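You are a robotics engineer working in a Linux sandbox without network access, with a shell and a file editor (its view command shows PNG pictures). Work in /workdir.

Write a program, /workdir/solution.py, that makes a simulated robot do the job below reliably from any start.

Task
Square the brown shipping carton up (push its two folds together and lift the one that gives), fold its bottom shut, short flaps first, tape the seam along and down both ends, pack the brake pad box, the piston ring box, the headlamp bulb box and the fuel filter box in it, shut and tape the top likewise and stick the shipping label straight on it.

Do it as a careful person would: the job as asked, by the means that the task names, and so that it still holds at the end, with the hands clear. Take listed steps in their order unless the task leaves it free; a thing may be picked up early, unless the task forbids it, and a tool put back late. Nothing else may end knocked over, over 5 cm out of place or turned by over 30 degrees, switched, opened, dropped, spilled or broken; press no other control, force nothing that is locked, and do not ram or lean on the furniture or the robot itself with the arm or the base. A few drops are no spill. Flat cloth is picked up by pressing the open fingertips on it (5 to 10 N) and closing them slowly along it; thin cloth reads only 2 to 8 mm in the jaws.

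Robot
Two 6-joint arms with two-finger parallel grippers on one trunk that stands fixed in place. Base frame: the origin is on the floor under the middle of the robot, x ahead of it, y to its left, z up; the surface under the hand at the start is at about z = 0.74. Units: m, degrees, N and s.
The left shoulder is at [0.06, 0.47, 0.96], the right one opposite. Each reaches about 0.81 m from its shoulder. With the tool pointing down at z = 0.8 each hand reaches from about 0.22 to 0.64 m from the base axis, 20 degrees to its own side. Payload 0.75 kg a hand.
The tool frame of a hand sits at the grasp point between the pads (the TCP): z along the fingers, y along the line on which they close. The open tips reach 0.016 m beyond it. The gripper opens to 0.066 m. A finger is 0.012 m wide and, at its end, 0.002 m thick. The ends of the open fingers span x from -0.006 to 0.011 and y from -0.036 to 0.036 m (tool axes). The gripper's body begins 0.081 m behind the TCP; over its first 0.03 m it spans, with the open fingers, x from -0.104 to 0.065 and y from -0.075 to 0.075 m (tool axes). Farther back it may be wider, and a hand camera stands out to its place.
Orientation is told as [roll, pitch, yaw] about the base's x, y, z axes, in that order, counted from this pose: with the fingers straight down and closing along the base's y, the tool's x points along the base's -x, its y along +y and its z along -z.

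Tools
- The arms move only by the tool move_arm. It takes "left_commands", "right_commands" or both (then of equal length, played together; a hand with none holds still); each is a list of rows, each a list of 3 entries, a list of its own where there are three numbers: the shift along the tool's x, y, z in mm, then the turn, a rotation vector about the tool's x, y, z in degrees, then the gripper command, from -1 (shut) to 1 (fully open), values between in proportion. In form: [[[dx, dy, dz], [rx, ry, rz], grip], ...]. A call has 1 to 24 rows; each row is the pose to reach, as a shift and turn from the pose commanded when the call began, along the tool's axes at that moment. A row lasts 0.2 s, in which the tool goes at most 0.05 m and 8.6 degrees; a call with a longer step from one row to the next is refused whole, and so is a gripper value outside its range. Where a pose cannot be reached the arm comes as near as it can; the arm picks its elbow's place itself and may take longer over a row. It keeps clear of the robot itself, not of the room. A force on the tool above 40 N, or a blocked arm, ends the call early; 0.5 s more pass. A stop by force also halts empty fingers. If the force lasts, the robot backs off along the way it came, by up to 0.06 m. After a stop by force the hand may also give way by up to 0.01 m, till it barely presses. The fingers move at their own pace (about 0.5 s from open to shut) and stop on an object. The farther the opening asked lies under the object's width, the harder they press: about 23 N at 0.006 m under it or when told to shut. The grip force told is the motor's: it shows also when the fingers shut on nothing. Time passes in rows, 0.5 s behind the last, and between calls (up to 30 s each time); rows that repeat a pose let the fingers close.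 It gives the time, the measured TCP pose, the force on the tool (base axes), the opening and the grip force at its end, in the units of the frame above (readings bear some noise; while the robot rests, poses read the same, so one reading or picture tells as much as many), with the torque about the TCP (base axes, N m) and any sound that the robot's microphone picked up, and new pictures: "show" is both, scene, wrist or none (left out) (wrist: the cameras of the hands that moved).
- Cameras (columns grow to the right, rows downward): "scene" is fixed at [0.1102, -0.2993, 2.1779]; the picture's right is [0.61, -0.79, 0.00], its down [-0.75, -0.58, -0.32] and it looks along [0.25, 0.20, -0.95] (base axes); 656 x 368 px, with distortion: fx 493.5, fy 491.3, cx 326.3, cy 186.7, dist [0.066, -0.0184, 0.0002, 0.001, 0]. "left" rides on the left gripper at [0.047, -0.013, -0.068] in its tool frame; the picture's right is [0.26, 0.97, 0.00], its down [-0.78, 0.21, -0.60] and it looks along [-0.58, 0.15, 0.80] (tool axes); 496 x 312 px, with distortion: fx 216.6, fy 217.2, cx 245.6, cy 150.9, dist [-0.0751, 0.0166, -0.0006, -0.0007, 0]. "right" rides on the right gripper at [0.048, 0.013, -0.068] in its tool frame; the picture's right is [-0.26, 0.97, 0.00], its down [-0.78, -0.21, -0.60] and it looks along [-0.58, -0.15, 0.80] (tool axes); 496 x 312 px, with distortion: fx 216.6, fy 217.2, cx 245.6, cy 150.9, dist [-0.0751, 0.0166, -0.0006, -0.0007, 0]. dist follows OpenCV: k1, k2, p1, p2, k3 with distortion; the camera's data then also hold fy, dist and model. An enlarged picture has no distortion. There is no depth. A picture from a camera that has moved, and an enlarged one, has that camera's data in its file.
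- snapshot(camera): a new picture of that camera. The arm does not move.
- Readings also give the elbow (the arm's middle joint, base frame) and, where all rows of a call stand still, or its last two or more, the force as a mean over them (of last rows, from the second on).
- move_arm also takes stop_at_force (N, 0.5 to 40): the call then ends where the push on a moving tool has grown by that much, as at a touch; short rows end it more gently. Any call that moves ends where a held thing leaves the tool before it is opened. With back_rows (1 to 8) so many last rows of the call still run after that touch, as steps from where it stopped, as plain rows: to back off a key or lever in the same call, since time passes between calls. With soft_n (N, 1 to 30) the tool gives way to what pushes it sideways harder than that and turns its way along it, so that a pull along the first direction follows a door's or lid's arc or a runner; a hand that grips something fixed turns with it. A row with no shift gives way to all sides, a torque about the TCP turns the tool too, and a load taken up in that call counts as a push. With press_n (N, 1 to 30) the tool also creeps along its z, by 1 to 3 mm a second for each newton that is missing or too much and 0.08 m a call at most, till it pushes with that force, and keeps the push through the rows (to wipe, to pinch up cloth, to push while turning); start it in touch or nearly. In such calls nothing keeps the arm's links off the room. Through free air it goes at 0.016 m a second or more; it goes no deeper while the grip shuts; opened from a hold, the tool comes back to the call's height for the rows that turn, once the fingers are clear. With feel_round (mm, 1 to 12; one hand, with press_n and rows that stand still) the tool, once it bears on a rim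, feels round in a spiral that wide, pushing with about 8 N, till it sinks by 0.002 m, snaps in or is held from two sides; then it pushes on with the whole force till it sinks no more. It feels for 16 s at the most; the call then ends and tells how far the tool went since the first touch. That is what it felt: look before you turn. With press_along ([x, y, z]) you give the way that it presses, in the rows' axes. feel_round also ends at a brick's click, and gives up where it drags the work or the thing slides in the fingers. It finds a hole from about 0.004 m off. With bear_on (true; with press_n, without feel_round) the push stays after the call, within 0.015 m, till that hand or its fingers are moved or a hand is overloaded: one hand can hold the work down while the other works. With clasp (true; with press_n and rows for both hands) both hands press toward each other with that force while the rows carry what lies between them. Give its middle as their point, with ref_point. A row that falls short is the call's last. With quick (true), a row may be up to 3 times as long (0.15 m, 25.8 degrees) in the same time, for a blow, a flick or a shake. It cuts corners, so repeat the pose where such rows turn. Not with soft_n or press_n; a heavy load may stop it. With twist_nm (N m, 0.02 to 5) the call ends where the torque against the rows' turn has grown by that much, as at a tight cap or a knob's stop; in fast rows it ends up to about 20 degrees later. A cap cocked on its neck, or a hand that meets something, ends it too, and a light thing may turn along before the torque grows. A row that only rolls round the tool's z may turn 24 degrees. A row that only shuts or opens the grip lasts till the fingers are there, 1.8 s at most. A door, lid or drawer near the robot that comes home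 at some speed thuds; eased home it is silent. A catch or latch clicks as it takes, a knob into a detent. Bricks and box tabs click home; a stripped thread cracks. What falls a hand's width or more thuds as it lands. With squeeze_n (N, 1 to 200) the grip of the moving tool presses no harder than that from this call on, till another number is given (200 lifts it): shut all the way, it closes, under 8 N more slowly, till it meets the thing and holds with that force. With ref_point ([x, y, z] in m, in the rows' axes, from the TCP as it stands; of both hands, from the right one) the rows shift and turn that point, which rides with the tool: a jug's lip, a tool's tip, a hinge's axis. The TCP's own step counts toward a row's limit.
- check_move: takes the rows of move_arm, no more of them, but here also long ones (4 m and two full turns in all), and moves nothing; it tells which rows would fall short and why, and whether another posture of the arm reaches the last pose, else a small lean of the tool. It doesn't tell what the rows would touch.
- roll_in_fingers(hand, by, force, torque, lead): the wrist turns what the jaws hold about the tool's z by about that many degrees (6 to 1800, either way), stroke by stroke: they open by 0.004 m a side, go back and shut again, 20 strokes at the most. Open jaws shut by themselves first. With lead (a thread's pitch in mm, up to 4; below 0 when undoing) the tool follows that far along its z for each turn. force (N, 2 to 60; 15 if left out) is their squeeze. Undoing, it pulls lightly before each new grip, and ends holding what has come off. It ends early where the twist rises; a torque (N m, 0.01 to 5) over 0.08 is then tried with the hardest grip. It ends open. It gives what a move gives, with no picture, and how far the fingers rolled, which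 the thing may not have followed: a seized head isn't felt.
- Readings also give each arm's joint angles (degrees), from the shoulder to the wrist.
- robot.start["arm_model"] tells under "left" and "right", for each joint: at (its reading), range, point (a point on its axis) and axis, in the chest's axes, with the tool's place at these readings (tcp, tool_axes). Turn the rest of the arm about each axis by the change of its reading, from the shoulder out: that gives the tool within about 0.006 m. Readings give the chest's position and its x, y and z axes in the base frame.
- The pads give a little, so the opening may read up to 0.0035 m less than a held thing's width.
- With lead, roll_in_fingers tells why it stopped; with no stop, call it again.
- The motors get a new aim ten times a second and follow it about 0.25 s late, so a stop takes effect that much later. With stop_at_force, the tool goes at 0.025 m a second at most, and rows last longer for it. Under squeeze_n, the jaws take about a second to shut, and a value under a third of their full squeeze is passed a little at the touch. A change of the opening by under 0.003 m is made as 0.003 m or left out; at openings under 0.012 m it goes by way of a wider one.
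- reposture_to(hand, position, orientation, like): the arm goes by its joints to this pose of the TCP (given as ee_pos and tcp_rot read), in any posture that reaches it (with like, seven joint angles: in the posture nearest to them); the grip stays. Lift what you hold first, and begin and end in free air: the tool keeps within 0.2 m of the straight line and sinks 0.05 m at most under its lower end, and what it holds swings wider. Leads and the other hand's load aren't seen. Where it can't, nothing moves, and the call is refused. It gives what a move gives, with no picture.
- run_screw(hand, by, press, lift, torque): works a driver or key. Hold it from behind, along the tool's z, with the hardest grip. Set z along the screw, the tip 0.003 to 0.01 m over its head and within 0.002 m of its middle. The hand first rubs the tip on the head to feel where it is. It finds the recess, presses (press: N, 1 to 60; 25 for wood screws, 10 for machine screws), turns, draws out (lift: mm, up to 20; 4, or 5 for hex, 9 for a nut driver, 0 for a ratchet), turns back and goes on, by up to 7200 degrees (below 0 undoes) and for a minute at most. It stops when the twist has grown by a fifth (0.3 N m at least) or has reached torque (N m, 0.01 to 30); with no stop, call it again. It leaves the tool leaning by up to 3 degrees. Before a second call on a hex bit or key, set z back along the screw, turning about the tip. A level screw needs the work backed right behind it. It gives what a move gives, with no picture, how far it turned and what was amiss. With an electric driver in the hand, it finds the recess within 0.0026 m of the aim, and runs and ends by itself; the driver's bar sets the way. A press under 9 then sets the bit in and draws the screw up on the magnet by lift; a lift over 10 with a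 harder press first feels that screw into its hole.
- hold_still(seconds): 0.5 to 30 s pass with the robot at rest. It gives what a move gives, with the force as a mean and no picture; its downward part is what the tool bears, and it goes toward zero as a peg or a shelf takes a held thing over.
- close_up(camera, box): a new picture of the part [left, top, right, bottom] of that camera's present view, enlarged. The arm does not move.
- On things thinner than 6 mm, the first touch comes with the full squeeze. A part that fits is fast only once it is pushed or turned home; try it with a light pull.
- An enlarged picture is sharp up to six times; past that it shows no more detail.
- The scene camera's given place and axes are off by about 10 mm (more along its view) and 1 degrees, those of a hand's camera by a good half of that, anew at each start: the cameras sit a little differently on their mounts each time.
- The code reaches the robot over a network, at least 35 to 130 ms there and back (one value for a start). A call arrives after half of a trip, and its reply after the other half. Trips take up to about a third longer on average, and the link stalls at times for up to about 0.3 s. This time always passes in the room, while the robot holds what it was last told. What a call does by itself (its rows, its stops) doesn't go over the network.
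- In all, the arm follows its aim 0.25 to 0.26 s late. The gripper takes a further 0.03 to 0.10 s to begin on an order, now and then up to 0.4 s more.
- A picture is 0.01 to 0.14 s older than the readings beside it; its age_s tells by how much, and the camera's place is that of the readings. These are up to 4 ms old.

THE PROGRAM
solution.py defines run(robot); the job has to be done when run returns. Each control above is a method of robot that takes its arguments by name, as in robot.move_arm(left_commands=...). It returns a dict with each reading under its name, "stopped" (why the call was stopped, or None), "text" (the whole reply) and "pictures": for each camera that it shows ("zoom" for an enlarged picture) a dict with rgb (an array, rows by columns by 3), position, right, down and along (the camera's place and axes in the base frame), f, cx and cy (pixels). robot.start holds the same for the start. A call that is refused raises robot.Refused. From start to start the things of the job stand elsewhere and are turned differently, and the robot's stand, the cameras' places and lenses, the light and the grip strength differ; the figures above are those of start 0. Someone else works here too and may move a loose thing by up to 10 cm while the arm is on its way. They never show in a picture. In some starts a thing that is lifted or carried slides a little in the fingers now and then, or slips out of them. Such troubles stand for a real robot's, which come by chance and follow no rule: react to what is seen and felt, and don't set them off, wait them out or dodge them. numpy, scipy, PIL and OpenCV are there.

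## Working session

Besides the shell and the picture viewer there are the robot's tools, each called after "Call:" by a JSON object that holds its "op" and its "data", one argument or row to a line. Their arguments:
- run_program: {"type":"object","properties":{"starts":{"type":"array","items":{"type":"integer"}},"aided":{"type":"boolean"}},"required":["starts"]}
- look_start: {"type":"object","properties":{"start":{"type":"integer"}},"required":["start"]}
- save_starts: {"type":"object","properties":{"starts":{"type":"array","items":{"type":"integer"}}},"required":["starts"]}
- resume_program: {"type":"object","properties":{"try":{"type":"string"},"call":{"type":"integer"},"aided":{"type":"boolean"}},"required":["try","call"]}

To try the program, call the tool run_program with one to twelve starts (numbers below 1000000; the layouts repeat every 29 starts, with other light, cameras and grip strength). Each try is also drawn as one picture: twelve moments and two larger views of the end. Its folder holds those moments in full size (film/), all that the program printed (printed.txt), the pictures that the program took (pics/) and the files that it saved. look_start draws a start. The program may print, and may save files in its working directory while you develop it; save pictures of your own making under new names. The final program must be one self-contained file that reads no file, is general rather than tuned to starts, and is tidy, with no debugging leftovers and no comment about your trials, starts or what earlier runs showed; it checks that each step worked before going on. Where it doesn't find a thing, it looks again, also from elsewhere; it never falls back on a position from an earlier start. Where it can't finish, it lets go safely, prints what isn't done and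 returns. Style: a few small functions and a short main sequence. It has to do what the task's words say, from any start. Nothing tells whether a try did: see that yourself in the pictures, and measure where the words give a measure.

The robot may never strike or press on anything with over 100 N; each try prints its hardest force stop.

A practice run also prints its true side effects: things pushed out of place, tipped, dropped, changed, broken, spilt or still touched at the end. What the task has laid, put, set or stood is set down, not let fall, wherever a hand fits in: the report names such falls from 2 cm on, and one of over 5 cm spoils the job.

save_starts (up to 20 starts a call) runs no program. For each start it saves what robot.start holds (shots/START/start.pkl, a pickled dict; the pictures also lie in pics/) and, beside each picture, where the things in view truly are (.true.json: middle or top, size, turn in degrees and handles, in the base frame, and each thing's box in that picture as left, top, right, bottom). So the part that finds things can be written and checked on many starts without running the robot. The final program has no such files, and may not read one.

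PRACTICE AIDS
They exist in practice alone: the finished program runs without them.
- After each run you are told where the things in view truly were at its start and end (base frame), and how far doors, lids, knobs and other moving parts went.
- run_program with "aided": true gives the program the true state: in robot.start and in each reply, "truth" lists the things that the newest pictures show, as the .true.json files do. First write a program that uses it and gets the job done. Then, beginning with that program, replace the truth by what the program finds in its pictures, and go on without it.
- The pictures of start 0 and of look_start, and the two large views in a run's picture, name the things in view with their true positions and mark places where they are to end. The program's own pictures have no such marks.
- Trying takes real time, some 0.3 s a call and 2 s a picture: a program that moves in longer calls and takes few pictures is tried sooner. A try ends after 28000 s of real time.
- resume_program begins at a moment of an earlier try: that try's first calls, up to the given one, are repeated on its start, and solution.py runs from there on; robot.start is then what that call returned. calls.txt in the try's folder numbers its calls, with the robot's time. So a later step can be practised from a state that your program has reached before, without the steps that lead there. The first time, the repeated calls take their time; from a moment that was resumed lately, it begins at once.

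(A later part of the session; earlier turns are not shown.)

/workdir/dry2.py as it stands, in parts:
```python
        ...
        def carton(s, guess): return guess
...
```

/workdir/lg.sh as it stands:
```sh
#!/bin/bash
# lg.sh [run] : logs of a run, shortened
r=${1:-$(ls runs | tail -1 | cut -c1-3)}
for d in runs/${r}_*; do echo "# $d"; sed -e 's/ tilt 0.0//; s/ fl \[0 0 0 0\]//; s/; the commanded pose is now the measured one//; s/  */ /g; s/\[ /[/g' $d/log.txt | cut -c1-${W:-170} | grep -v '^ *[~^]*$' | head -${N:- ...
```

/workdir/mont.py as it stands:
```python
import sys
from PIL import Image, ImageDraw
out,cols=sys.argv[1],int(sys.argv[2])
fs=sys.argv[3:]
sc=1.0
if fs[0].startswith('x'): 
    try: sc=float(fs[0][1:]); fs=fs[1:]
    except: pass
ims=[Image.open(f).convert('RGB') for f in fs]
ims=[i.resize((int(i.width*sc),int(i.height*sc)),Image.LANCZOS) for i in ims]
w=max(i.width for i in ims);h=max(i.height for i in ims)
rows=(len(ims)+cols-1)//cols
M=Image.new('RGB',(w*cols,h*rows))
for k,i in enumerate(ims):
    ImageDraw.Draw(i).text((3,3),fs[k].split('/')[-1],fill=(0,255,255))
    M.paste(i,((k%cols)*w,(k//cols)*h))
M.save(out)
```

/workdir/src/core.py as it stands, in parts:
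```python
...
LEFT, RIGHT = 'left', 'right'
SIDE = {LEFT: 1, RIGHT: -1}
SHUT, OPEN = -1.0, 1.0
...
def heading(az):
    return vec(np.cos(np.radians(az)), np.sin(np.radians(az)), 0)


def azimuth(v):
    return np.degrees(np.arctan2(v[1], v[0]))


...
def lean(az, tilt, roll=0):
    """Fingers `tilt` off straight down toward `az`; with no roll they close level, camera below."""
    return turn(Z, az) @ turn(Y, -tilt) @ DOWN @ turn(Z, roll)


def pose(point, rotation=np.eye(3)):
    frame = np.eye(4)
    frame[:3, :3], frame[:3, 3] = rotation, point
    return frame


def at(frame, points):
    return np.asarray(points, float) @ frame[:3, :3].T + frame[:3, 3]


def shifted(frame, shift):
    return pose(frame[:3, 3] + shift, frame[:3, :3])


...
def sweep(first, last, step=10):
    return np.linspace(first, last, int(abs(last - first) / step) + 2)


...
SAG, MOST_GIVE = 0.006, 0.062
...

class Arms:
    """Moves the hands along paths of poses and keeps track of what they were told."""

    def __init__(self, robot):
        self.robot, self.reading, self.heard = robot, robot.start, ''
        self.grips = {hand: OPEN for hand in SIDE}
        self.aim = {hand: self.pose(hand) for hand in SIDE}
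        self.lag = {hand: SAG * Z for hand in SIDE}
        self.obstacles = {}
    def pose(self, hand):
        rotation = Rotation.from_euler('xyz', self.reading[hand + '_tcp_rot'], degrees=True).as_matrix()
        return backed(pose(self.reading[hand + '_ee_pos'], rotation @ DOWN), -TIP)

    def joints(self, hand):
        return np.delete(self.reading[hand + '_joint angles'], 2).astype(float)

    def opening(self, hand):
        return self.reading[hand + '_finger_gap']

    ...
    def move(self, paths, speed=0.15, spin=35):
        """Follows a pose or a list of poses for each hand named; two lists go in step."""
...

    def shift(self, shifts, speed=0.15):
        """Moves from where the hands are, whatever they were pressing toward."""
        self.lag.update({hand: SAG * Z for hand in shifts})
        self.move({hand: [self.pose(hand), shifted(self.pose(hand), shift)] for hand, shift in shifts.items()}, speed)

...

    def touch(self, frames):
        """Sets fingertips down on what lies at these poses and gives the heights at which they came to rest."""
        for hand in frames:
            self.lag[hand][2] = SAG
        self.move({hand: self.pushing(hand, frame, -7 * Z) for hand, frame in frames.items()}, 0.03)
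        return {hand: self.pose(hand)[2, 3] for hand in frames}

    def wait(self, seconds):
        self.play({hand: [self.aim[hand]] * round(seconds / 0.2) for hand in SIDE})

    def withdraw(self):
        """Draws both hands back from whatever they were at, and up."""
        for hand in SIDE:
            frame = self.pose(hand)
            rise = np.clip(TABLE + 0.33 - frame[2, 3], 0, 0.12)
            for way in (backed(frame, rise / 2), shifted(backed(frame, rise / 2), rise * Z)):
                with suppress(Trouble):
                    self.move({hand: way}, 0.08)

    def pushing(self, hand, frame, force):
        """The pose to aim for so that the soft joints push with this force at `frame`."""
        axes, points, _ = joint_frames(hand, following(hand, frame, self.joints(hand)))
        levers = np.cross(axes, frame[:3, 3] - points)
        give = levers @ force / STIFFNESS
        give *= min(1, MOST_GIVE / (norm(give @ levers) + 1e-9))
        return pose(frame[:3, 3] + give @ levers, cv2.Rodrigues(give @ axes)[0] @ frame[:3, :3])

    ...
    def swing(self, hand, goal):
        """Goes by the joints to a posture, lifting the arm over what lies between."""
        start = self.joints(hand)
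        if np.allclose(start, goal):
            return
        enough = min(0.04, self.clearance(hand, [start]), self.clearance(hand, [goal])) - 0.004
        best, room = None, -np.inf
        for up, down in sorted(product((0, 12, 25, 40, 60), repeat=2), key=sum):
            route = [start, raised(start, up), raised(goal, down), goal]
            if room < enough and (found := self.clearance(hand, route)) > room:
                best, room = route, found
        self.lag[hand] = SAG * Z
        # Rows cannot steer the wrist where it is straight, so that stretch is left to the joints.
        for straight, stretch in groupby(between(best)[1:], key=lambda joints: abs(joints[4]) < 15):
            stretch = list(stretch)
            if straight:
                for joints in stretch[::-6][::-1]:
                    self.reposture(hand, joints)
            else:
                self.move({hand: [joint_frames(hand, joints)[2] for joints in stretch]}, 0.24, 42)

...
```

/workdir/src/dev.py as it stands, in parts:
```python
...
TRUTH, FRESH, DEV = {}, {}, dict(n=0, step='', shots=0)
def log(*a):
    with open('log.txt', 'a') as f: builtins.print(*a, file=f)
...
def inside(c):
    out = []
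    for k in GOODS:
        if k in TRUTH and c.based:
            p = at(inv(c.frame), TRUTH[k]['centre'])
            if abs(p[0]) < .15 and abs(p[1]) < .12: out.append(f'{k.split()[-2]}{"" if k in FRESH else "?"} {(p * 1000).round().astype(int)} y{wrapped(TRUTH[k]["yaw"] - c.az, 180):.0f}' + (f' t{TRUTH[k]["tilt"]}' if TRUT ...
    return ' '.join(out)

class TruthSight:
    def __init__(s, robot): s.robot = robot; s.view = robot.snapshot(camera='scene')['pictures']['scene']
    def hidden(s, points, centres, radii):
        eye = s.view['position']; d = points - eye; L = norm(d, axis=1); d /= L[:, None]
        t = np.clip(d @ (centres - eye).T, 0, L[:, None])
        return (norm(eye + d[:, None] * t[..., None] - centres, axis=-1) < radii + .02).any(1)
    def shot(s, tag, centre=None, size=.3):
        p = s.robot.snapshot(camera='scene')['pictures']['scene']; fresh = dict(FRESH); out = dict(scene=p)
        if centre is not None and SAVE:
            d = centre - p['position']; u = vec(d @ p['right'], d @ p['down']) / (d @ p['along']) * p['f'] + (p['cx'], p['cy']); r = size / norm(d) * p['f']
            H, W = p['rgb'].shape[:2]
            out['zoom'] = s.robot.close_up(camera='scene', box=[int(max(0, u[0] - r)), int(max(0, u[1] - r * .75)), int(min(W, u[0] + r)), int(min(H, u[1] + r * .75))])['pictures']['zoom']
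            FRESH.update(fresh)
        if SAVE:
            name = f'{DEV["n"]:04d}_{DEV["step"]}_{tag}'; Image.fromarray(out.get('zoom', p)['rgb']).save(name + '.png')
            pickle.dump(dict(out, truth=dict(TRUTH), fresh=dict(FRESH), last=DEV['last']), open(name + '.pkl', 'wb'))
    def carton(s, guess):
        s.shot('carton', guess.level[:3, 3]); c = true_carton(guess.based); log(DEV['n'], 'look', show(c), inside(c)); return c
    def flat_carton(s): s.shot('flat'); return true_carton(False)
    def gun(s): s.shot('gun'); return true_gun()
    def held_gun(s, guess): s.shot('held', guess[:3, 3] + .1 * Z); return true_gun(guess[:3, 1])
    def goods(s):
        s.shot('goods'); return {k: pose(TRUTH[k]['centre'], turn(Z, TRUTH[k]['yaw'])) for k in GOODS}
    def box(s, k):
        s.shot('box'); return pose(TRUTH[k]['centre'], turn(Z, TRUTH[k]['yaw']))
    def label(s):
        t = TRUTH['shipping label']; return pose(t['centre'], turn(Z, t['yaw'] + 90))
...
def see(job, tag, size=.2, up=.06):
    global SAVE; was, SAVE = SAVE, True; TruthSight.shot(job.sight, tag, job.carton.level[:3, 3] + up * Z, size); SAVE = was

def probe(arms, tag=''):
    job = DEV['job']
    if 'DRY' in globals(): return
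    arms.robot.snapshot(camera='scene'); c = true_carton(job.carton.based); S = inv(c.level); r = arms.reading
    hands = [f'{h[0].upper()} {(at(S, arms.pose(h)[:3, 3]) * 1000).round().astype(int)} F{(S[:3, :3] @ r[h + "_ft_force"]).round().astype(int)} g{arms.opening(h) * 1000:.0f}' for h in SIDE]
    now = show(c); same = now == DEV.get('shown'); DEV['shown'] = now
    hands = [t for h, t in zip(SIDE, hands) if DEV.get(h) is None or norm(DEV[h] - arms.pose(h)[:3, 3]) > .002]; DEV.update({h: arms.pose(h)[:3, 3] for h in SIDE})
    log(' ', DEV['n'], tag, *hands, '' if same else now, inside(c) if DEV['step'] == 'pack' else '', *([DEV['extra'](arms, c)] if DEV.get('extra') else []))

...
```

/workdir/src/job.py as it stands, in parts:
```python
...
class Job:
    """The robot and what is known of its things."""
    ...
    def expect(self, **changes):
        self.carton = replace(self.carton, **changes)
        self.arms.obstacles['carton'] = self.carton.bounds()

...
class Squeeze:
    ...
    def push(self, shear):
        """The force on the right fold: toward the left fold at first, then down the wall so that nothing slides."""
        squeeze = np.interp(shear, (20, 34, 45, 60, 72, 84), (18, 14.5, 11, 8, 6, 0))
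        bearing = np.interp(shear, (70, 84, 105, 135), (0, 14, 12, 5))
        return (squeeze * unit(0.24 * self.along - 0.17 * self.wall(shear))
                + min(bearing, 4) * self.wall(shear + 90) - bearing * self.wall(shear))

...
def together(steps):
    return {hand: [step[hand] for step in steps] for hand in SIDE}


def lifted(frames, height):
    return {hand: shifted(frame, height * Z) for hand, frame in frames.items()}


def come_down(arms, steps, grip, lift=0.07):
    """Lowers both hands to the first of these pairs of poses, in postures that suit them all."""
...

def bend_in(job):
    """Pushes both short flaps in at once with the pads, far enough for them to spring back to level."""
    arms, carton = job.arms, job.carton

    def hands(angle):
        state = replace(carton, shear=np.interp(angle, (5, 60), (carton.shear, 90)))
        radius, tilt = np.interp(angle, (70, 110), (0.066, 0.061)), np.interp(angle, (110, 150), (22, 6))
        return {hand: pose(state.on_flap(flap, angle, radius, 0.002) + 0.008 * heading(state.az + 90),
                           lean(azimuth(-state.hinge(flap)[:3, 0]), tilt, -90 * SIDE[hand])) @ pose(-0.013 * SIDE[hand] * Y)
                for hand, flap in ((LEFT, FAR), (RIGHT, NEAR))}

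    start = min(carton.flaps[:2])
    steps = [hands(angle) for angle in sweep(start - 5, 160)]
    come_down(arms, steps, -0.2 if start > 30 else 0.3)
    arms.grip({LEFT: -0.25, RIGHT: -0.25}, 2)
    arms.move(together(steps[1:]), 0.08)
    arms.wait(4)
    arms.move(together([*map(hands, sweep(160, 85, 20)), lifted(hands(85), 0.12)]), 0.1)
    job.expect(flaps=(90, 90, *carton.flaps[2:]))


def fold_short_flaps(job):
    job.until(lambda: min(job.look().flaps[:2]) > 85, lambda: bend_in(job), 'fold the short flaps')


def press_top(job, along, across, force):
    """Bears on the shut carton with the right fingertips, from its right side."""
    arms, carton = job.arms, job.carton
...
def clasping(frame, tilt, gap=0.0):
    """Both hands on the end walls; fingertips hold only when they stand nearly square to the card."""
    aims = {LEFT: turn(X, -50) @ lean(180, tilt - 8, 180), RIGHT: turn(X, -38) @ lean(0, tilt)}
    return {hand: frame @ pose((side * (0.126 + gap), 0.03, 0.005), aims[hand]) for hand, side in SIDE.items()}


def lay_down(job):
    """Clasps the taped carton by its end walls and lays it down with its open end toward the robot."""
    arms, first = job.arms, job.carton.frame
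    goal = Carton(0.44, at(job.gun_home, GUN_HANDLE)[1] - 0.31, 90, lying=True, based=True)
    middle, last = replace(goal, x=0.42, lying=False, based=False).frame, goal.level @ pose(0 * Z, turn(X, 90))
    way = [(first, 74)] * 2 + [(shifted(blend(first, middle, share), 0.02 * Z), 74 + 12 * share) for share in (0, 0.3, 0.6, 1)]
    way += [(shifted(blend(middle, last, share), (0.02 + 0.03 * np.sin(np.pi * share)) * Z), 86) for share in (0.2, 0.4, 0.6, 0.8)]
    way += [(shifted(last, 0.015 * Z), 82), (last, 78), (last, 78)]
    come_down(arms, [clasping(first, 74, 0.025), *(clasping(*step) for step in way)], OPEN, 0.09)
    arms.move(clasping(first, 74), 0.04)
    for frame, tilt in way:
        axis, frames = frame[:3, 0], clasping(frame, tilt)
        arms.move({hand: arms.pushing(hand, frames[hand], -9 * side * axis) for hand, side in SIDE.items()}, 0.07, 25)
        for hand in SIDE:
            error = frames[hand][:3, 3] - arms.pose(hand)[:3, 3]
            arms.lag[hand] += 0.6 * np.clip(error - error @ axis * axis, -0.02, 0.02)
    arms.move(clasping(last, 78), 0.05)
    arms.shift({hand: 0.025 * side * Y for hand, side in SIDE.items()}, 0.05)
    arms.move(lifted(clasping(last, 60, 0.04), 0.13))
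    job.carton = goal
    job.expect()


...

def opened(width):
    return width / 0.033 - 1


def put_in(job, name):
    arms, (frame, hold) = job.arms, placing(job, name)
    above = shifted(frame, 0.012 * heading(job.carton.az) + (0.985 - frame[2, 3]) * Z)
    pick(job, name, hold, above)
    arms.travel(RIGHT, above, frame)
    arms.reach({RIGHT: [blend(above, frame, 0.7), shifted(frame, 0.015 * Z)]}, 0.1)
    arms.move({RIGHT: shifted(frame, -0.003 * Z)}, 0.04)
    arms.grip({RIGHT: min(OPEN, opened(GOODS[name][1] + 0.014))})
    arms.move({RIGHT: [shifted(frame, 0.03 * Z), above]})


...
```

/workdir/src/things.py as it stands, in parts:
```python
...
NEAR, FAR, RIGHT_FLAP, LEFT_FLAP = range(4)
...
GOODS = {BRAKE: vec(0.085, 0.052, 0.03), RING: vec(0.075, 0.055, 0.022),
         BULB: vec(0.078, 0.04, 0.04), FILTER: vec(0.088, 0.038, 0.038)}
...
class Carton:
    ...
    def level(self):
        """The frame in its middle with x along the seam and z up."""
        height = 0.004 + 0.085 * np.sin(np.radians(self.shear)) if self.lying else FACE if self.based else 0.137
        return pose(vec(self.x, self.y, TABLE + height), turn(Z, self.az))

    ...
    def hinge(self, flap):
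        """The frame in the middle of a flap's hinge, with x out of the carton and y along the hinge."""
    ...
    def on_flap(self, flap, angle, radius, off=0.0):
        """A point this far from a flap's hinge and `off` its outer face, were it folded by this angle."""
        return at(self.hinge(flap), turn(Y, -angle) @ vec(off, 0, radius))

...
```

Call:
{"op": "resume_program", "data": {
  "try": "086_start17",
  "call": 279,
  "aided": true
}}

```text
start 17: the program ran to its end; ended at 446 s after 91 calls; force stops 0; side effects: none; picture: runs/094_start17/film.png
truly, at the start (base frame, m): brake pad box middle [0.406, -0.43, 0.764], turned 56.0 degrees; brown shipping carton inside top [0.426, 0.155, 0.828], turned -94.0 degrees; piston ring box middle [0.492, -0.48, 0.76], turned 63.0 degrees; headlamp bulb box middle [0.481, -0.3, 0.769], turned 61.0 degrees; fuel filter box middle [0.568, -0.35, 0.768], turned 58.0 degrees; shipping label middle [0.539, 0.524, 0.824], turned -90.0 degrees; brown shipping carton back bottom flap middle [0.364, -0.011, 0.752], turned to 0.0 degrees (shut 90.0, open 0.0); brown shipping carton front bottom flap middle [0.377, 0.159, 0.742], turned to 0.0 degrees (shut 90.0, open 0.0); brown shipping carton left bottom flap middle [0.383, 0.193, 0.749], turned to 0.0 degrees (shut 90.0, open 0.0); brown shipping carton back wall middle [0.458, -0.018, 0.752], turned to 178.0 degrees (shut 90.0, open 0.0); brown shipping carton left wall middle [0.473, 0.187, 0.749], turned to 2.0 degrees (shut 90.0, open 0.0); brown shipping carton back top flap middle [0.551, -0.024, 0.752], turned to 0.0 degrees (shut 90.0, open 0.0); spares board middle [0.492, -0.381, 0.75], turned -30.0 degrees; brown shipping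 carton left top flap middle [0.562, 0.18, 0.749], turned to 0.0 degrees (shut 90.0, open 0.0); brown shipping carton front top flap middle [0.564, 0.145, 0.742], turned to 0.0 degrees (shut 90.0, open 0.0)
truly, at the end (base frame, m): brown shipping carton middle [0.449, -0.039, 0.792], turned -140.0 degrees; brake pad box middle [0.406, -0.43, 0.764], turned 56.0 degrees; brown shipping carton inside top [0.393, 0.027, 0.748], turned -140.0 degrees; piston ring box middle [0.492, -0.48, 0.76], turned 63.0 degrees; headlamp bulb box middle [0.481, -0.3, 0.769], turned 61.0 degrees; fuel filter box middle [0.568, -0.35, 0.768], turned 58.0 degrees; shipping label middle [0.539, 0.524, 0.824], turned -90.0 degrees; brown shipping carton front top flap middle [0.46, -0.052, 0.882], turned to -24.1 degrees (shut 90.0, open 0.0); brown shipping carton back top flap middle [0.322, 0.103, 0.883], turned to -22.6 degrees (shut 90.0, open 0.0); brown shipping carton left top flap middle [0.484, 0.104, 0.882], turned to -0.0 degrees (shut 90.0, open 0.0); spares board middle [0.492, -0.381, 0.75], turned -30.0 degrees; brown shipping carton back wall middle [0.333, 0.09, 0.792], turned to 91.9 degrees (shut 90.0, open 0.0); brown shipping carton right top flap middle [0.298, -0.052, 0.882], turned to 1.3 degrees (shut 90.0, open 0.0); brown shipping carton front bottom flap middle [0.421, -0.006, 0.742], turned to 90.1 degrees (shut 90.0, open 0.0); brown shipping carton right wall middle [0.297, -0.053, 0.792], turned to 88.1 degrees (shut 90.0, open 0.0); brown shipping carton left wall middle [0.484, 0.104, 0.792], turned to 88.1 degrees (shut 90.0, open 0.0)
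truly, parts that move: brown shipping carton back bottom flap turns from 90 (shut) to 0 (open) degrees: 0 at the start, 0 to 90.3 on the way, 90 at the end; brown shipping carton front bottom flap turns from 90 (shut) to 0 (open) degrees: 0 at the start, 0 to 90.2 on the way, 90.1 at the end; brown shipping carton left bottom flap turns from 90 (shut) to 0 (open) degrees: 0 at the start, 0 to 90.1 on the way, 89.8 at the end; brown shipping carton back wall turns from 90 (shut) to 0 (open) degrees: 178 at the start, 91.9 to 178 on the way, 91.9 at the end; brown shipping carton left wall turns from 90 (shut) to 0 (open) degrees: 2 at the start, 2 to 88.1 on the way, 88.1 at the end; brown shipping carton back top flap turns from 90 (shut) to 0 (open) degrees: 0 at the start, -43.6 to 0.9 on the way, -22.6 at the end; brown shipping carton left top flap turns from 90 (shut) to 0 (open) degrees: 0 at the start, 0 to 0 on the way, -0 at the end; brown shipping carton front top flap turns from 90 (shut) to 0 (open) degrees: 0 at the start, -46.2 to 1.3 on the way, -24.1 at the end
```

```bash
cd /workdir; N=40 ./lg.sh
```

```text
# runs/094_start17
== 9 tip_over call 280 t=336.0
282 look (0.391,0.030) az 38 sh 88 
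 284 L [239 240 23] F[0 -1 -4] g66 R [-41 -172 131] F[-6 2 -2] g66 (0.391,0.030) az 38 sh 88 
 294 reached L [150 30 62] F[-5 5 1] g66 R [-151 30 60] F[-2 -4 2] g66 
 297 reached L [150 30 6] F[-7 9 2] g66 R [-151 30 6] F[-1 -2 2] g66 
 299 L [127 32 -8] F[7 -10 -4] g66 R [-128 30 6] F[-3 -3 2] g66 
 301 L [121 31 -7] F[11 -6 -5] g66 R [-122 30 7] F[-9 -4 1] g66 (0.389,0.029) az 38 sh 88 
 303 L [122 31 -5] F[13 -9 -6] g66 (0.391,0.029) az 38 sh 88 
 305 L [122 32 17] F[8 0 -5] g66 R [-123 26 16] F[-7 -2 -5] g66 (0.390,0.031) az 38 sh 88 tilt 7.5 z 0.89 
 307 L [121 36 28] F[13 -5 -5] g66 R [-122 22 26] F[-4 -1 -6] g66 (0.400,0.037) az 52 sh 88 tilt 14.1 z 0.897 
 309 L [123 40 30] F[9 -5 -6] g66 R [-123 21 31] F[-12 -1 3] g66 (0.408,0.040) az 65 sh 88 tilt 16.4 z 0.9 
 311 L [125 44 31] F[9 -2 -7] g66 R [-123 20 25] F[-12 1 4] g66 (0.424,0.046) az 85 sh 88 tilt 16.9 z 0.897 
 313 L [124 37 41] F[9 3 -6] g66 R [-123 22 35] F[-10 -1 -2] g66 (0.424,0.047) az 89 sh 88 tilt 23.8 z 0.905 
 315 L [123 32 55] F[9 5 -2] g66 R [-124 20 44] F[-10 0 -4] g66 (0.432,0.048) az 87 sh 88 tilt 35.0 z 0.912 
 317 L [122 26 104] F[9 9 2] g66 R [-123 12 100] F[-12 3 1] g66 (0.438,0.048) az 87 sh 88 lying tilt 37.8 z 0.912 
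 319 L [121 18 83] F[10 8 3] g66 R [-123 4 77] F[-11 4 0] g66 (0.442,0.049) az 86 sh 88 lying tilt 19.8 z 0.886 
 321 L [121 9 49] F[8 7 4] g66 R [-123 -5 44] F[-12 4 0] g66 (0.447,0.050) az 85 sh 88 lying tilt 2.3 z 0.853 
 323 L [122 9 34] F[10 8 3] g66 R [-123 -6 31] F[-12 4 0] g66 (0.447,0.051) az 85 sh 88 lying tilt 2.3 z 0.839 
 325 L [123 9 32] F[10 5 4] g66 (0.448,0.050) az 86 sh 88 lying tilt 2.4 z 0.838 
 327 L [124 9 26] F[1 -3 1] g66 (0.447,0.050) az 86 sh 88 lying tilt 2.8 z 0.834 
 329 L [143 7 27] F[-2 -7 -4] g66 R [-147 -1 19] F[4 -6 -5] g66 (0.446,0.049) az 88 sh 88 lying 
 331 L [167 8 156] F[-1 -1 -4] g66 R [-166 -4 144] F[0 -1 -3] g66 
333 look (0.446,0.049) az 88 sh 92 lying based fl [0 0 1 1] 
== 10 stand_up call 333 t=387.2
334 look (0.446,0.049) az 88 sh 92 lying based fl [0 0 1 1] 
350 look (0.400,0.015) az 36 sh 92 based fl [1 0 0 1] 
== 11 spread call 350 t=412.1
351 look (0.400,0.015) az 36 sh 92 based fl [1 0 0 1] 
370 look (0.391,0.025) az 40 sh 92 based fl [1 0 -24 -23] 
== end call 370 t 446.3
```

```bash
cd /workdir; python3 - <<'E'
p='/workdir/src/job.py'; s=open(p).read()
s=s.replace("way += [(shifted(last, 0.015 * Z), 82), (last, 78), (last, 78)]","way += [(shifted(last, height * Z), 80) for height in (0.015, 0, -0.008)]")
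s=s.replace("    arms.move(clasping(last, 78), 0.05)\n","    arms.move(clasping(*way[-1]), 0.05)\n")
s=s.replace("(0.126 + gap), 0.03, 0.005)","(0.126 + gap), 0.025, 0.005)")
open(p,'w').write(s)
E
./b.py -r 94 12 -l 13 -v pack
```

```text
resume 094_start17 call 370
```

Call:
{"op": "resume_program", "data": {
  "try": "094_start17",
  "call": 370,
  "aided": true
}}

```text
start 17: the program ran to its end; ended at 685 s after 196 calls; force stops 3, the hardest at 53 N; side effects: none; picture: runs/095_start17/film.png
truly, at the start (base frame, m): brake pad box middle [0.406, -0.43, 0.764], turned 56.0 degrees; brown shipping carton inside top [0.426, 0.155, 0.828], turned -94.0 degrees; piston ring box middle [0.492, -0.48, 0.76], turned 63.0 degrees; headlamp bulb box middle [0.481, -0.3, 0.769], turned 61.0 degrees; fuel filter box middle [0.568, -0.35, 0.768], turned 58.0 degrees; shipping label middle [0.539, 0.524, 0.824], turned -90.0 degrees; brown shipping carton back bottom flap middle [0.364, -0.011, 0.752], turned to 0.0 degrees (shut 90.0, open 0.0); brown shipping carton front bottom flap middle [0.377, 0.159, 0.742], turned to 0.0 degrees (shut 90.0, open 0.0); brown shipping carton left bottom flap middle [0.383, 0.193, 0.749], turned to 0.0 degrees (shut 90.0, open 0.0); brown shipping carton back wall middle [0.458, -0.018, 0.752], turned to 178.0 degrees (shut 90.0, open 0.0); brown shipping carton left wall middle [0.473, 0.187, 0.749], turned to 2.0 degrees (shut 90.0, open 0.0); brown shipping carton back top flap middle [0.551, -0.024, 0.752], turned to 0.0 degrees (shut 90.0, open 0.0); spares board middle [0.492, -0.381, 0.75], turned -30.0 degrees; brown shipping carton left top flap middle [0.562, 0.18, 0.749], turned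 to 0.0 degrees (shut 90.0, open 0.0); brown shipping carton front top flap middle [0.564, 0.145, 0.742], turned to 0.0 degrees (shut 90.0, open 0.0)
truly, at the end (base frame, m): brown shipping carton middle [0.449, -0.053, 0.792], turned -142.0 degrees; brake pad box middle [0.431, -0.031, 0.762], turned -142.0 degrees; piston ring box middle [0.362, 0.063, 0.757], turned -142.0 degrees; headlamp bulb box middle [0.393, 0.015, 0.767], turned 38.0 degrees; fuel filter box middle [0.39, 0.015, 0.806], turned 129.0 degrees; shipping label middle [0.539, 0.524, 0.824], turned -90.0 degrees; brown shipping carton front top flap middle [0.459, -0.066, 0.883], turned to -23.9 degrees (shut 90.0, open 0.0); brown shipping carton left top flap middle [0.476, 0.08, 0.88], turned to 20.8 degrees (shut 90.0, open 0.0); brown shipping carton back top flap middle [0.326, 0.093, 0.883], turned to -22.5 degrees (shut 90.0, open 0.0); brown shipping carton right top flap middle [0.324, -0.039, 0.863], turned to 56.0 degrees (shut 90.0, open 0.0); brown shipping carton left wall middle [0.488, 0.089, 0.792], turned to 88.1 degrees (shut 90.0, open 0.0); brown shipping carton back wall middle [0.336, 0.08, 0.792], turned to 91.9 degrees (shut 90.0, open 0.0); brown shipping carton right wall middle [0.297, -0.062, 0.792], turned to 88.1 degrees (shut 90.0, open 0.0)
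truly, parts that move: brown shipping carton back bottom flap turns from 90 (shut) to 0 (open) degrees: 0 at the start, 0 to 90.3 on the way, 90 at the end; brown shipping carton front bottom flap turns from 90 (shut) to 0 (open) degrees: 0 at the start, 0 to 90.2 on the way, 90 at the end; brown shipping carton left bottom flap turns from 90 (shut) to 0 (open) degrees: 0 at the start, 0 to 90.1 on the way, 89.7 at the end; brown shipping carton back wall turns from 90 (shut) to 0 (open) degrees: 178 at the start, 91.9 to 178 on the way, 91.9 at the end; brown shipping carton left wall turns from 90 (shut) to 0 (open) degrees: 2 at the start, 2 to 88.1 on the way, 88.1 at the end; brown shipping carton back top flap turns from 90 (shut) to 0 (open) degrees: 0 at the start, -43.6 to 0.9 on the way, -22.5 at the end; brown shipping carton left top flap turns from 90 (shut) to 0 (open) degrees: 0 at the start, 0 to 41.9 on the way, 20.8 at the end; brown shipping carton front top flap turns from 90 (shut) to 0 (open) degrees: 0 at the start, -46.2 to 1.3 on the way, -23.9 at the end
```

```bash
cd /workdir; N=80 W=210 ./lg.sh
```

```text
# runs/095_start17
== 12 pack call 371 t=446.4
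372 look (0.391,0.025) az 40 sh 92 based fl [1 0 -24 -23] 
 375 L [16 159 258] F[0 -1 -4] g39 R [-36 -260 145] F[0 0 1] g66 (0.391,0.025) az 40 sh 92 based fl [1 0 -24 -23] 
 380 reached L [17 158 260] F[0 0 -2] g39 R [-282 -358 10] F[2 1 3] g66 
 382 reached R [-283 -357 -29] F[0 -1 2] g66 
 384 
 386 R [-288 -357 57] F[0 0 -6] g52 
 392 reached R [0 -41 -11] F[-9 -3 0] g52 (0.391,0.026) az 40 sh 92 based fl [1 0 -24 -23] pad [-2 -40 -10] y-0 t13 
 394 R [0 -40 -26] F[-6 -1 3] g52 pad [-2 -38 -25] y-0 t13 
 396 pad [-1 -39 -31] y1 
 398 R [17 -38 179] F[-3 0 -4] g66 (0.391,0.025) az 40 sh 92 based fl [1 0 -24 -23] pad [-1 -39 -31] y1 
400 look (0.391,0.025) az 40 sh 92 based fl [1 0 -24 -23] pad [-1 -39 -31] y1
 403 R [17 -289 174] F[-2 -1 1] g66 pad [-1 -39 -31] y1 
 407 reached R [-249 -451 2] F[2 0 2] g66 pad [-1 -39 -31] y1 
 409 reached R [-249 -451 -39] F[0 -1 2] g66 pad [-1 -39 -31] y1 
 411 pad [-1 -39 -31] y1 
 413 R [-254 -447 46] F[0 -1 -3] g54 pad [-1 -39 -31] y1 
 419 reached R [-1 42 -19] F[-9 -3 0] g53 pad [-1 -39 -31] y1 ring [-2 40 -11] y-1 t15 
 421 R [0 40 -36] F[-8 -2 2] g53 pad [-1 -39 -31] y1 ring [-1 38 -27] y-1 t15 
 423 (0.391,0.026) az 40 sh 92 based fl [1 0 -24 -23] pad [-1 -42 -31] y1 ring [0 40 -35] y-1 
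 425 R [15 45 192] F[-12 -3 -3] g66 (0.390,0.026) az 40 sh 92 based fl [1 0 -24 -23] pad [-1 -43 -31] y1 ring [0 40 -35] y-2 
427 look (0.390,0.027) az 40 sh 92 based fl [1 0 -24 -23] pad [-1 -43 -31] y1 ring [0 40 -35] y-2
 429 R [49 -212 176] F[-6 1 -2] g0 (0.390,0.027) az 40 sh 92 based fl [1 0 -24 -23] pad [-1 -43 -31] y1 ring [0 40 -35] y-2 
 434 reached R [-1 0 -8] F[-8 -4 1] g0 (0.390,0.026) az 40 sh 92 based fl [1 0 -24 -23] pad [-1 -43 -31] y1 ring [0 40 -35] y-2 
 436 reached R [0 1 -37] F[-5 -1 2] g0 pad [-1 -43 -31] y1 ring [0 40 -35] y-2 
 438 pad [-1 -45 -31] y3 ring [2 48 -35] y-3 
 440 (0.391,0.026) az 40 sh 92 based fl [1 0 -24 -23] pad [-1 -53 -31] y3 ring [3 56 -36] y-3 t3 
 442 (0.387,0.025) az 40 sh 92 based fl [1 0 -24 -22] pad [2 -59 -31] y0 ring [7 58 -36] y0 t3 
 444 pad [2 -59 -31] y0 ring [6 57 -36] y0 t3 
 446 R [18 4 154] F[-7 -3 -3] g20 pad [2 -59 -31] y0 ring [6 58 -36] y0 t3 
448 look (0.387,0.025) az 40 sh 92 based fl [1 0 -24 -22] pad [2 -59 -31] y0 ring [6 58 -36] y0 t3
 451 R [37 -253 145] F[8 -1 4] g66 pad [2 -59 -31] y0 ring [6 58 -36] y0 t3 
 455 reached R [-138 -309 18] F[0 -1 3] g66 pad [2 -59 -31] y0 ring [6 58 -36] y0 t3 
 457 reached R [-137 -310 -20] F[1 0 2] g66 pad [2 -59 -31] y0 ring [6 58 -36] y0 t3 
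 459 pad [2 -59 -31] y0 ring [6 58 -36] y0 t3 
 461 R [-142 -307 64] F[0 -1 -4] g38 pad [2 -59 -31] y0 ring [6 58 -36] y0 t3 
 466 reached R [-1 0 -8] F[-9 -3 0] g38 pad [2 -59 -31] y0 ring [6 58 -36] y0 t3 
 468 R [0 0 -22] F[-7 -2 4] g38 pad [2 -59 -31] y0 ring [6 58 -36] y0 t3 
 470 pad [2 -59 -31] y0 ring [6 58 -36] y0 t3 
 472 R [15 4 184] F[-7 -1 -2] g54 pad [2 -59 -31] y0 ring [6 58 -36] y0 t3 
474 look (0.387,0.025) az 40 sh 92 based fl [1 0 -24 -22] pad [2 -59 -31] y0 ring [6 58 -36] y0 t3 bulb [0 1 -26] y0
 477 R [35 -249 171] F[5 -1 0] g66 pad [2 -59 -31] y0 ring [6 58 -36] y0 t3 bulb [0 1 -26] y0 
 482 reached R [-102 -403 15] F[-7 4 0] g66 pad [2 -59 -31] y0 ring [6 57 -36] y0 t3 bulb [0 1 -26] y0 
 487 reached R [-103 -403 -26] F[-3 1 -1] g66 pad [2 -59 -31] y0 ring [6 57 -36] y0 t3 bulb [0 1 -26] y0 
 489 pad [2 -59 -31] y0 ring [6 57 -36] y0 t3 bulb [0 1 -26] y0 
 491 R [-103 -403 60] F[0 -1 -4] g37 pad [2 -59 -31] y0 ring [6 57 -36] y0 t3 bulb [0 1 -26] y0 
 497 reached R [0 0 26] F[1 0 -1] g37 pad [2 -59 -31] y0 ring [6 58 -36] y0 t3 bulb? [0 1 -26] y0 filter [0 3 28] y-90 t3 
 499 R [-2 0 17] F[-10 -2 0] g37 pad [2 -59 -31] y0 ring [6 58 -36] y0 t3 bulb? [0 1 -26] y0 filter [-1 2 18] y-90 t2 
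 501 pad [2 -59 -31] y0 ring [6 58 -36] y0 t3 bulb? [0 1 -26] y0 filter [0 3 13] y-89 
 503 R [13 4 176] F[1 0 -3] g52 pad [2 -59 -31] y0 ring [6 58 -36] y0 t3 bulb? [0 1 -26] y0 filter [0 3 13] y-89 
505 look (0.387,0.025) az 40 sh 92 based fl [1 0 -24 -22] pad [2 -59 -31] y0 ring [6 58 -36] y0 t3 bulb [0 1 -26] y0 filter [0 3 13] y-89
== 13 fold_short_flaps call 505 t=598.5
506 look (0.387,0.025) az 40 sh 92 based fl [1 0 -24 -22] pad [2 -59 -31] y0 ring [6 58 -36] y0 t3 bulb [0 1 -26] y0 filter [0 3 13] y-89
 NOTE 519 stopped in row 13 (left hand): the force on the tool passed its limit at 47 N (the readings are from after the stop)
Trying again to fold the short flaps: stopped in row 13 (left hand): the force on the tool passed its limit at 47 N (the readings are from after the stop)
526 look (0.390,0.021) az 39 sh 92 based fl [56 18 -24 -22] pad [2 -59 -31] y0 ring [6 58 -36] y0 t3 bulb [1 2 -26] y0 filter [-1 3 13] y-89
 NOTE 539 stopped in row 10 (left hand): the force on the tool passed its limit at 50 N (the readings are from after the stop)
Trying again to fold the short flaps: stopped in row 10 (left hand): the force on the tool passed its limit at 50 N (the readings are from after the stop)
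546 look (0.390,0.018) az 39 sh 92 based fl [56 20 -24 -22] pad [2 -59 -31] y0 ring [7 58 -36] y0 t3 bulb [1 1 -26] y0 filter [-1 2 13] y-89
 NOTE 559 stopped in row 10 (left hand): the force on the tool passed its limit at 53 N (the readings are from after the stop)
Trying again to fold the short flaps: stopped in row 10 (left hand): the force on the tool passed its limit at 53 N (the readings are from after the stop)
566 look (0.392,0.014) az 38 sh 92 based fl [56 21 -24 -22] pad [3 -59 -31] y-0 ring [7 58 -36] y-0 t3 bulb [1 1 -26] y-0 filter [-1 3 13] y-89
 File "solution.py", line 706, in fold_short_flaps
 job.until(lambda: min(job.look().flaps[:2]) > 85, lambda: bend_in(job), 'fold the short flaps')
 File "solution.py", line 450, in until
 raise Trouble(f'could not {what}')
<run_path>.Trouble: could not fold the short flaps
== end call 566 t 685.3
```

```bash
cd /workdir; cat > x8.py <<'E'

_probe = probe
def probe(arms, tag=''):
    _probe(arms, tag)
    if not tag and DEV['step'] == 'fold_short_flaps': log('      q', arms.joints(LEFT).round(), 'aim', (at(inv(DEV['job'].carton.level), arms.aim[LEFT][:3, 3]) * 1000).round(), 'z', (inv(DEV['job'].carton.level) @ arms.pose(LEFT))[:3, 2].round(2)); see(DEV['job'], 'f', .22)
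Job.until = lambda s, done, action, what, tries=1: (done(), action(), done())
E
./b.py -r 95 13 -l 13 -v fold_short_flaps -c 4 -x x8.py
```

```text
resume 095_start17 call 505
```

Call:
{"op": "resume_program", "data": {
  "try": "095_start17",
  "call": 505,
  "aided": true
}}

```text
start 17: the program ran to its end; ended at 624 s after 37 calls; force stops 1, the hardest at 49 N; side effects: spares carton left top is still touched; spares carton right top is still touched; picture: runs/096_start17/film.png
truly, at the start (base frame, m): brake pad box middle [0.406, -0.43, 0.764], turned 56.0 degrees; brown shipping carton inside top [0.426, 0.155, 0.828], turned -94.0 degrees; piston ring box middle [0.492, -0.48, 0.76], turned 63.0 degrees; headlamp bulb box middle [0.481, -0.3, 0.769], turned 61.0 degrees; fuel filter box middle [0.568, -0.35, 0.768], turned 58.0 degrees; shipping label middle [0.539, 0.524, 0.824], turned -90.0 degrees; brown shipping carton back bottom flap middle [0.364, -0.011, 0.752], turned to 0.0 degrees (shut 90.0, open 0.0); brown shipping carton front bottom flap middle [0.377, 0.159, 0.742], turned to 0.0 degrees (shut 90.0, open 0.0); brown shipping carton left bottom flap middle [0.383, 0.193, 0.749], turned to 0.0 degrees (shut 90.0, open 0.0); brown shipping carton back wall middle [0.458, -0.018, 0.752], turned to 178.0 degrees (shut 90.0, open 0.0); brown shipping carton left wall middle [0.473, 0.187, 0.749], turned to 2.0 degrees (shut 90.0, open 0.0); brown shipping carton back top flap middle [0.551, -0.024, 0.752], turned to 0.0 degrees (shut 90.0, open 0.0); spares board middle [0.492, -0.381, 0.75], turned -30.0 degrees; brown shipping carton left top flap middle [0.562, 0.18, 0.749], turned to 0.0 degrees (shut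 90.0, open 0.0); brown shipping carton front top flap middle [0.564, 0.145, 0.742], turned to 0.0 degrees (shut 90.0, open 0.0)
truly, at the end (base frame, m): brown shipping carton middle [0.446, -0.043, 0.792], turned -141.0 degrees; brake pad box middle [0.427, -0.022, 0.762], turned -141.0 degrees; brown shipping carton inside top [0.391, 0.025, 0.748], turned -141.0 degrees; piston ring box middle [0.357, 0.071, 0.756], turned -141.0 degrees; headlamp bulb box middle [0.389, 0.024, 0.767], turned 39.0 degrees; fuel filter box middle [0.386, 0.024, 0.806], turned 130.0 degrees; shipping label middle [0.539, 0.524, 0.824], turned -90.0 degrees; brown shipping carton left top flap middle [0.473, 0.092, 0.88], turned to 16.7 degrees (shut 90.0, open 0.0); brown shipping carton right top flap middle [0.327, -0.026, 0.84], turned to 89.4 degrees (shut 90.0, open 0.0); brown shipping carton right wall middle [0.294, -0.054, 0.792], turned to 88.1 degrees (shut 90.0, open 0.0); brown shipping carton back top flap middle [0.321, 0.101, 0.883], turned to -22.5 degrees (shut 90.0, open 0.0); brown shipping carton back wall middle [0.331, 0.088, 0.792], turned to 91.9 degrees (shut 90.0, open 0.0); brown shipping carton right bottom flap middle [0.327, -0.026, 0.745], turned to 89.7 degrees (shut 90.0, open 0.0); brown shipping carton left wall middle [0.483, 0.1, 0.792], turned to 88.1 degrees (shut 90.0, open 0.0); brown shipping carton front top flap middle [0.457, -0.056, 0.883], turned to -23.9 degrees (shut 90.0, open 0.0); brown shipping carton back bottom flap middle [0.359, 0.055, 0.742], turned to 90.0 degrees (shut 90.0, open 0.0)
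truly, parts that move: brown shipping carton back bottom flap turns from 90 (shut) to 0 (open) degrees: 0 at the start, 0 to 90 on the way, 90 at the end; brown shipping carton front bottom flap turns from 90 (shut) to 0 (open) degrees: 0 at the start, 0 to 90.1 on the way, 90 at the end; brown shipping carton left bottom flap turns from 90 (shut) to 0 (open) degrees: 0 at the start, 0 to 89.8 on the way, 89.7 at the end; brown shipping carton back wall turns from 90 (shut) to 0 (open) degrees: 178 at the start, 91.9 to 178 on the way, 91.9 at the end; brown shipping carton left wall turns from 90 (shut) to 0 (open) degrees: 2 at the start, 2 to 88.1 on the way, 88.1 at the end; brown shipping carton back top flap turns from 90 (shut) to 0 (open) degrees: 0 at the start, -22.6 to 0 on the way, -22.5 at the end; brown shipping carton left top flap turns from 90 (shut) to 0 (open) degrees: 0 at the start, 0 to 26.8 on the way, 16.7 at the end; brown shipping carton front top flap turns from 90 (shut) to 0 (open) degrees: 0 at the start, -24.1 to 0 on the way, -23.9 at the end
```

```bash
cd /workdir; N=40 W=170 ./lg.sh; python3 mont.py v/a.png 2 $(ls runs/096*/*_f.png | tail -4)
```

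```text
# runs/096_start17
== 13 fold_short_flaps call 506 t=598.6
507 look (0.387,0.025) az 40 sh 92 based fl [1 0 -24 -22] pad [2 -59 -31] y0 ring [6 58 -36] y0 t3 bulb [0 1 -26] y0 filter [0 3 13] y-89
 509 L [19 157 264] F[0 -2 0] g42 R [32 -249 167] F[3 0 1] g43 (0.387,0.025) az 40 sh 92 based fl [1 0 -24 -22] 
 q [38. -17. 118. 38. 48. 51.] aim [20. 156. 262.] z [-0.33 -0.63 -0.7 ]
 523 reached L [117 7 162] F[3 -6 3] g42 R [-118 8 162] F[0 0 2] g43 
 526 reached L [118 8 117] F[2 -7 2] g42 R [-118 8 118] F[1 1 3] g43 
 528 
 q [33. 49. 42. 22. 95. -14.] aim [118. 10. 116.] z [-0.38 -0.02 -0.92]
 532 L [95 8 102] F[8 -13 4] g25 R [-80 11 105] F[-9 -2 2] g25 (0.387,0.025) az 40 sh 92 based fl [30 14 -24 -22] 
 q [35. 47. 49. 21. 90. -13.] aim [75. 9. 107.] z [-0.37 -0.02 -0.93]
 536 L [84 8 94] F[8 3 19] g27 R [-52 11 73] F[-7 -1 4] g24 (0.387,0.025) az 40 sh 92 based fl [71 27 -24 -22] 
 q [37. 44. 54. 22. 84. -13.] aim [48. 10. 72.] z [-0.36 -0.05 -0.93]
 NOTE 539 stopped in row 4 (left hand): the force on the tool passed its limit at 49 N (the readings are from after the stop)
 540 L [88 8 96] F[3 -3 6] g26 R [-48 12 53] F[2 1 -1] g24 (0.388,0.023) az 39 sh 92 based fl [90 23 -24 -22] 
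 q [36. 43. 56. 22. 82. -13.] aim [87. 5. 96.] z [-0.36 -0.08 -0.93]
ion.py", line 231, in play
 self.call('move_arm', rows, **commands, **options)
 File "solution.py", line 219, in call
 raise Trouble(self.reading['stopped'])
<run_path>.Trouble: stopped in row 4 (left hand): the force on the tool passed its limit at 49 N (the readings are from after the stop)
== end call 542 t 623.6
```

View /workdir/v/a.png

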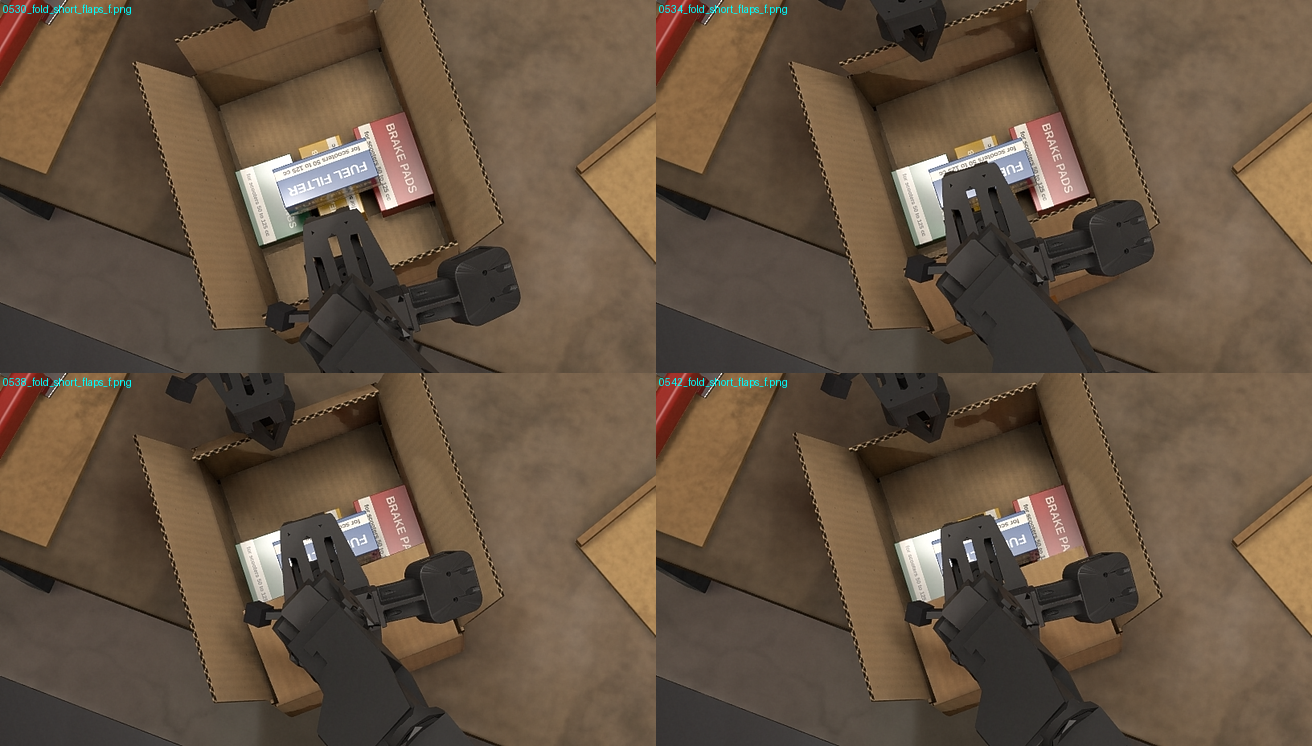

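```bash
cd /workdir; python3 - <<'E'
p='/workdir/src/core.py'; s=open(p).read()
s=s.replace('''    def touch(self, frames):''','''    def track(self, frames, pushes=None):
        """Moves on under load and makes up in the next move for what the hands fell short by, except along a push."""
        pushes = pushes or {hand: 0 * Z for hand in frames}
        self.move({hand: self.pushing(hand, frame, pushes[hand]) for hand, frame in frames.items()}, 0.08, 25)
        for hand, frame in frames.items():
            error, way = frame[:3, 3] - self.pose(hand)[:3, 3], pushes[hand] / (norm(pushes[hand]) + 1e-9)
            self.lag[hand] = np.clip(self.lag[hand] + 0.6 * (error - error @ way * way), -0.035, 0.035)

    def touch(self, frames):''')
s=s.replace('''    def shift(self, shifts, speed=0.15):
        """Moves from where the hands are, whatever they were pressing toward."""
        self.lag.update({hand: SAG * Z for hand in shifts})
''','''    def relax(self, hands=SIDE):
        self.lag.update({hand: SAG * Z for hand in hands})

    def shift(self, shifts, speed=0.15):
        """Moves from where the hands are, whatever they were pressing toward."""
        self.relax(shifts)
''')
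s=s.replace("        self.lag[hand] = SAG * Z\n        # Rows","        self.relax([hand])\n        # Rows")
s=s.replace('''        """Draws both hands back from whatever they were at, and up."""
''','''        """Draws both hands back from whatever they were at, and up."""
        self.relax()
''')
s=s.replace('''class Arms:''','''def opened(width):
    """The gripper command for this opening."""
    return min(OPEN, width / 0.033 - 1)


class Arms:''')
open(p,'w').write(s)
p='/workdir/src/job.py'; s=open(p).read()
s=s.replace('''def opened(width):
    return width / 0.033 - 1


''','').replace("min(OPEN, opened(GOODS[name][1] + 0.014))","opened(GOODS[name][1] + 0.014)")
a=s.index("    for frame, tilt in way:\n"); b=s.index("    arms.move(clasping(*way[-1]), 0.05)")
s=s[:a]+'''    for frame, tilt in way:
        arms.track(clasping(frame, tilt), {hand: -9 * side * frame[:3, 0] for hand, side in SIDE.items()})
'''+s[b:]
a=s.index("def bend_in(job):"); b=s.index("def fold_short_flaps")
s=s[:a]+'''def bend_in(job):
    """Straddles both short flaps and pushes them in at once, far enough for them to spring back to level."""
    arms, carton = job.arms, job.carton
    start = min(carton.flaps[:2])

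    def width(angle):
        return np.interp(angle, (60, 95), (0.042, 0.024))

    def hands(angle):
        state = replace(carton, shear=np.interp(angle, (5, 60), (carton.shear, 90)))
        radius, tilt = np.interp(angle, (70, 110), (0.064, 0.061)), np.interp(angle, (20, 60, 110, 150), (18, 26, 22, 6))
        return {hand: pose(state.on_flap(flap, angle, radius, 0.002) + 0.008 * heading(state.az + 90),
                           lean(azimuth(-state.hinge(flap)[:3, 0]), tilt, -90 * side)) @ pose(-side * width(angle) / 2 * Y)
                for flap, (hand, side) in zip((FAR, NEAR), SIDE.items())}

    angles = sweep(start - 14, 158, 16)
    come_down(arms, [*map(hands, angles)], opened(width(angles[0])))
    for angle in (*angles[1:], angles[-1]):
        arms.grips.update({hand: opened(width(angle)) for hand in SIDE})
        arms.track(hands(angle))
    arms.wait(3.5)
    arms.relax()
    arms.move(together([*map(hands, sweep(150, 95, 20)), lifted(hands(95), 0.12)]), 0.1)
    job.expect(flaps=(90, 90, *carton.flaps[2:]))


'''+s[b:]
open(p,'w').write(s)
p='/workdir/src/dev.py'; s=open(p).read()
s=s.replace("inside(c) if DEV['step'] == 'pack' else ''","changed(inside(c))")
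s=s.replace("class TruthSight:","""def changed(t):
    t = t.replace('?', '').replace('-0', '0'); same = t == DEV.get('inside'); DEV['inside'] = t; return '' if same else t

class TruthSight:""")
open(p,'w').write(s)
E
./b.py -r 95 13 -v fold_short_flaps
```

```text
resume 095_start17 call 505
```

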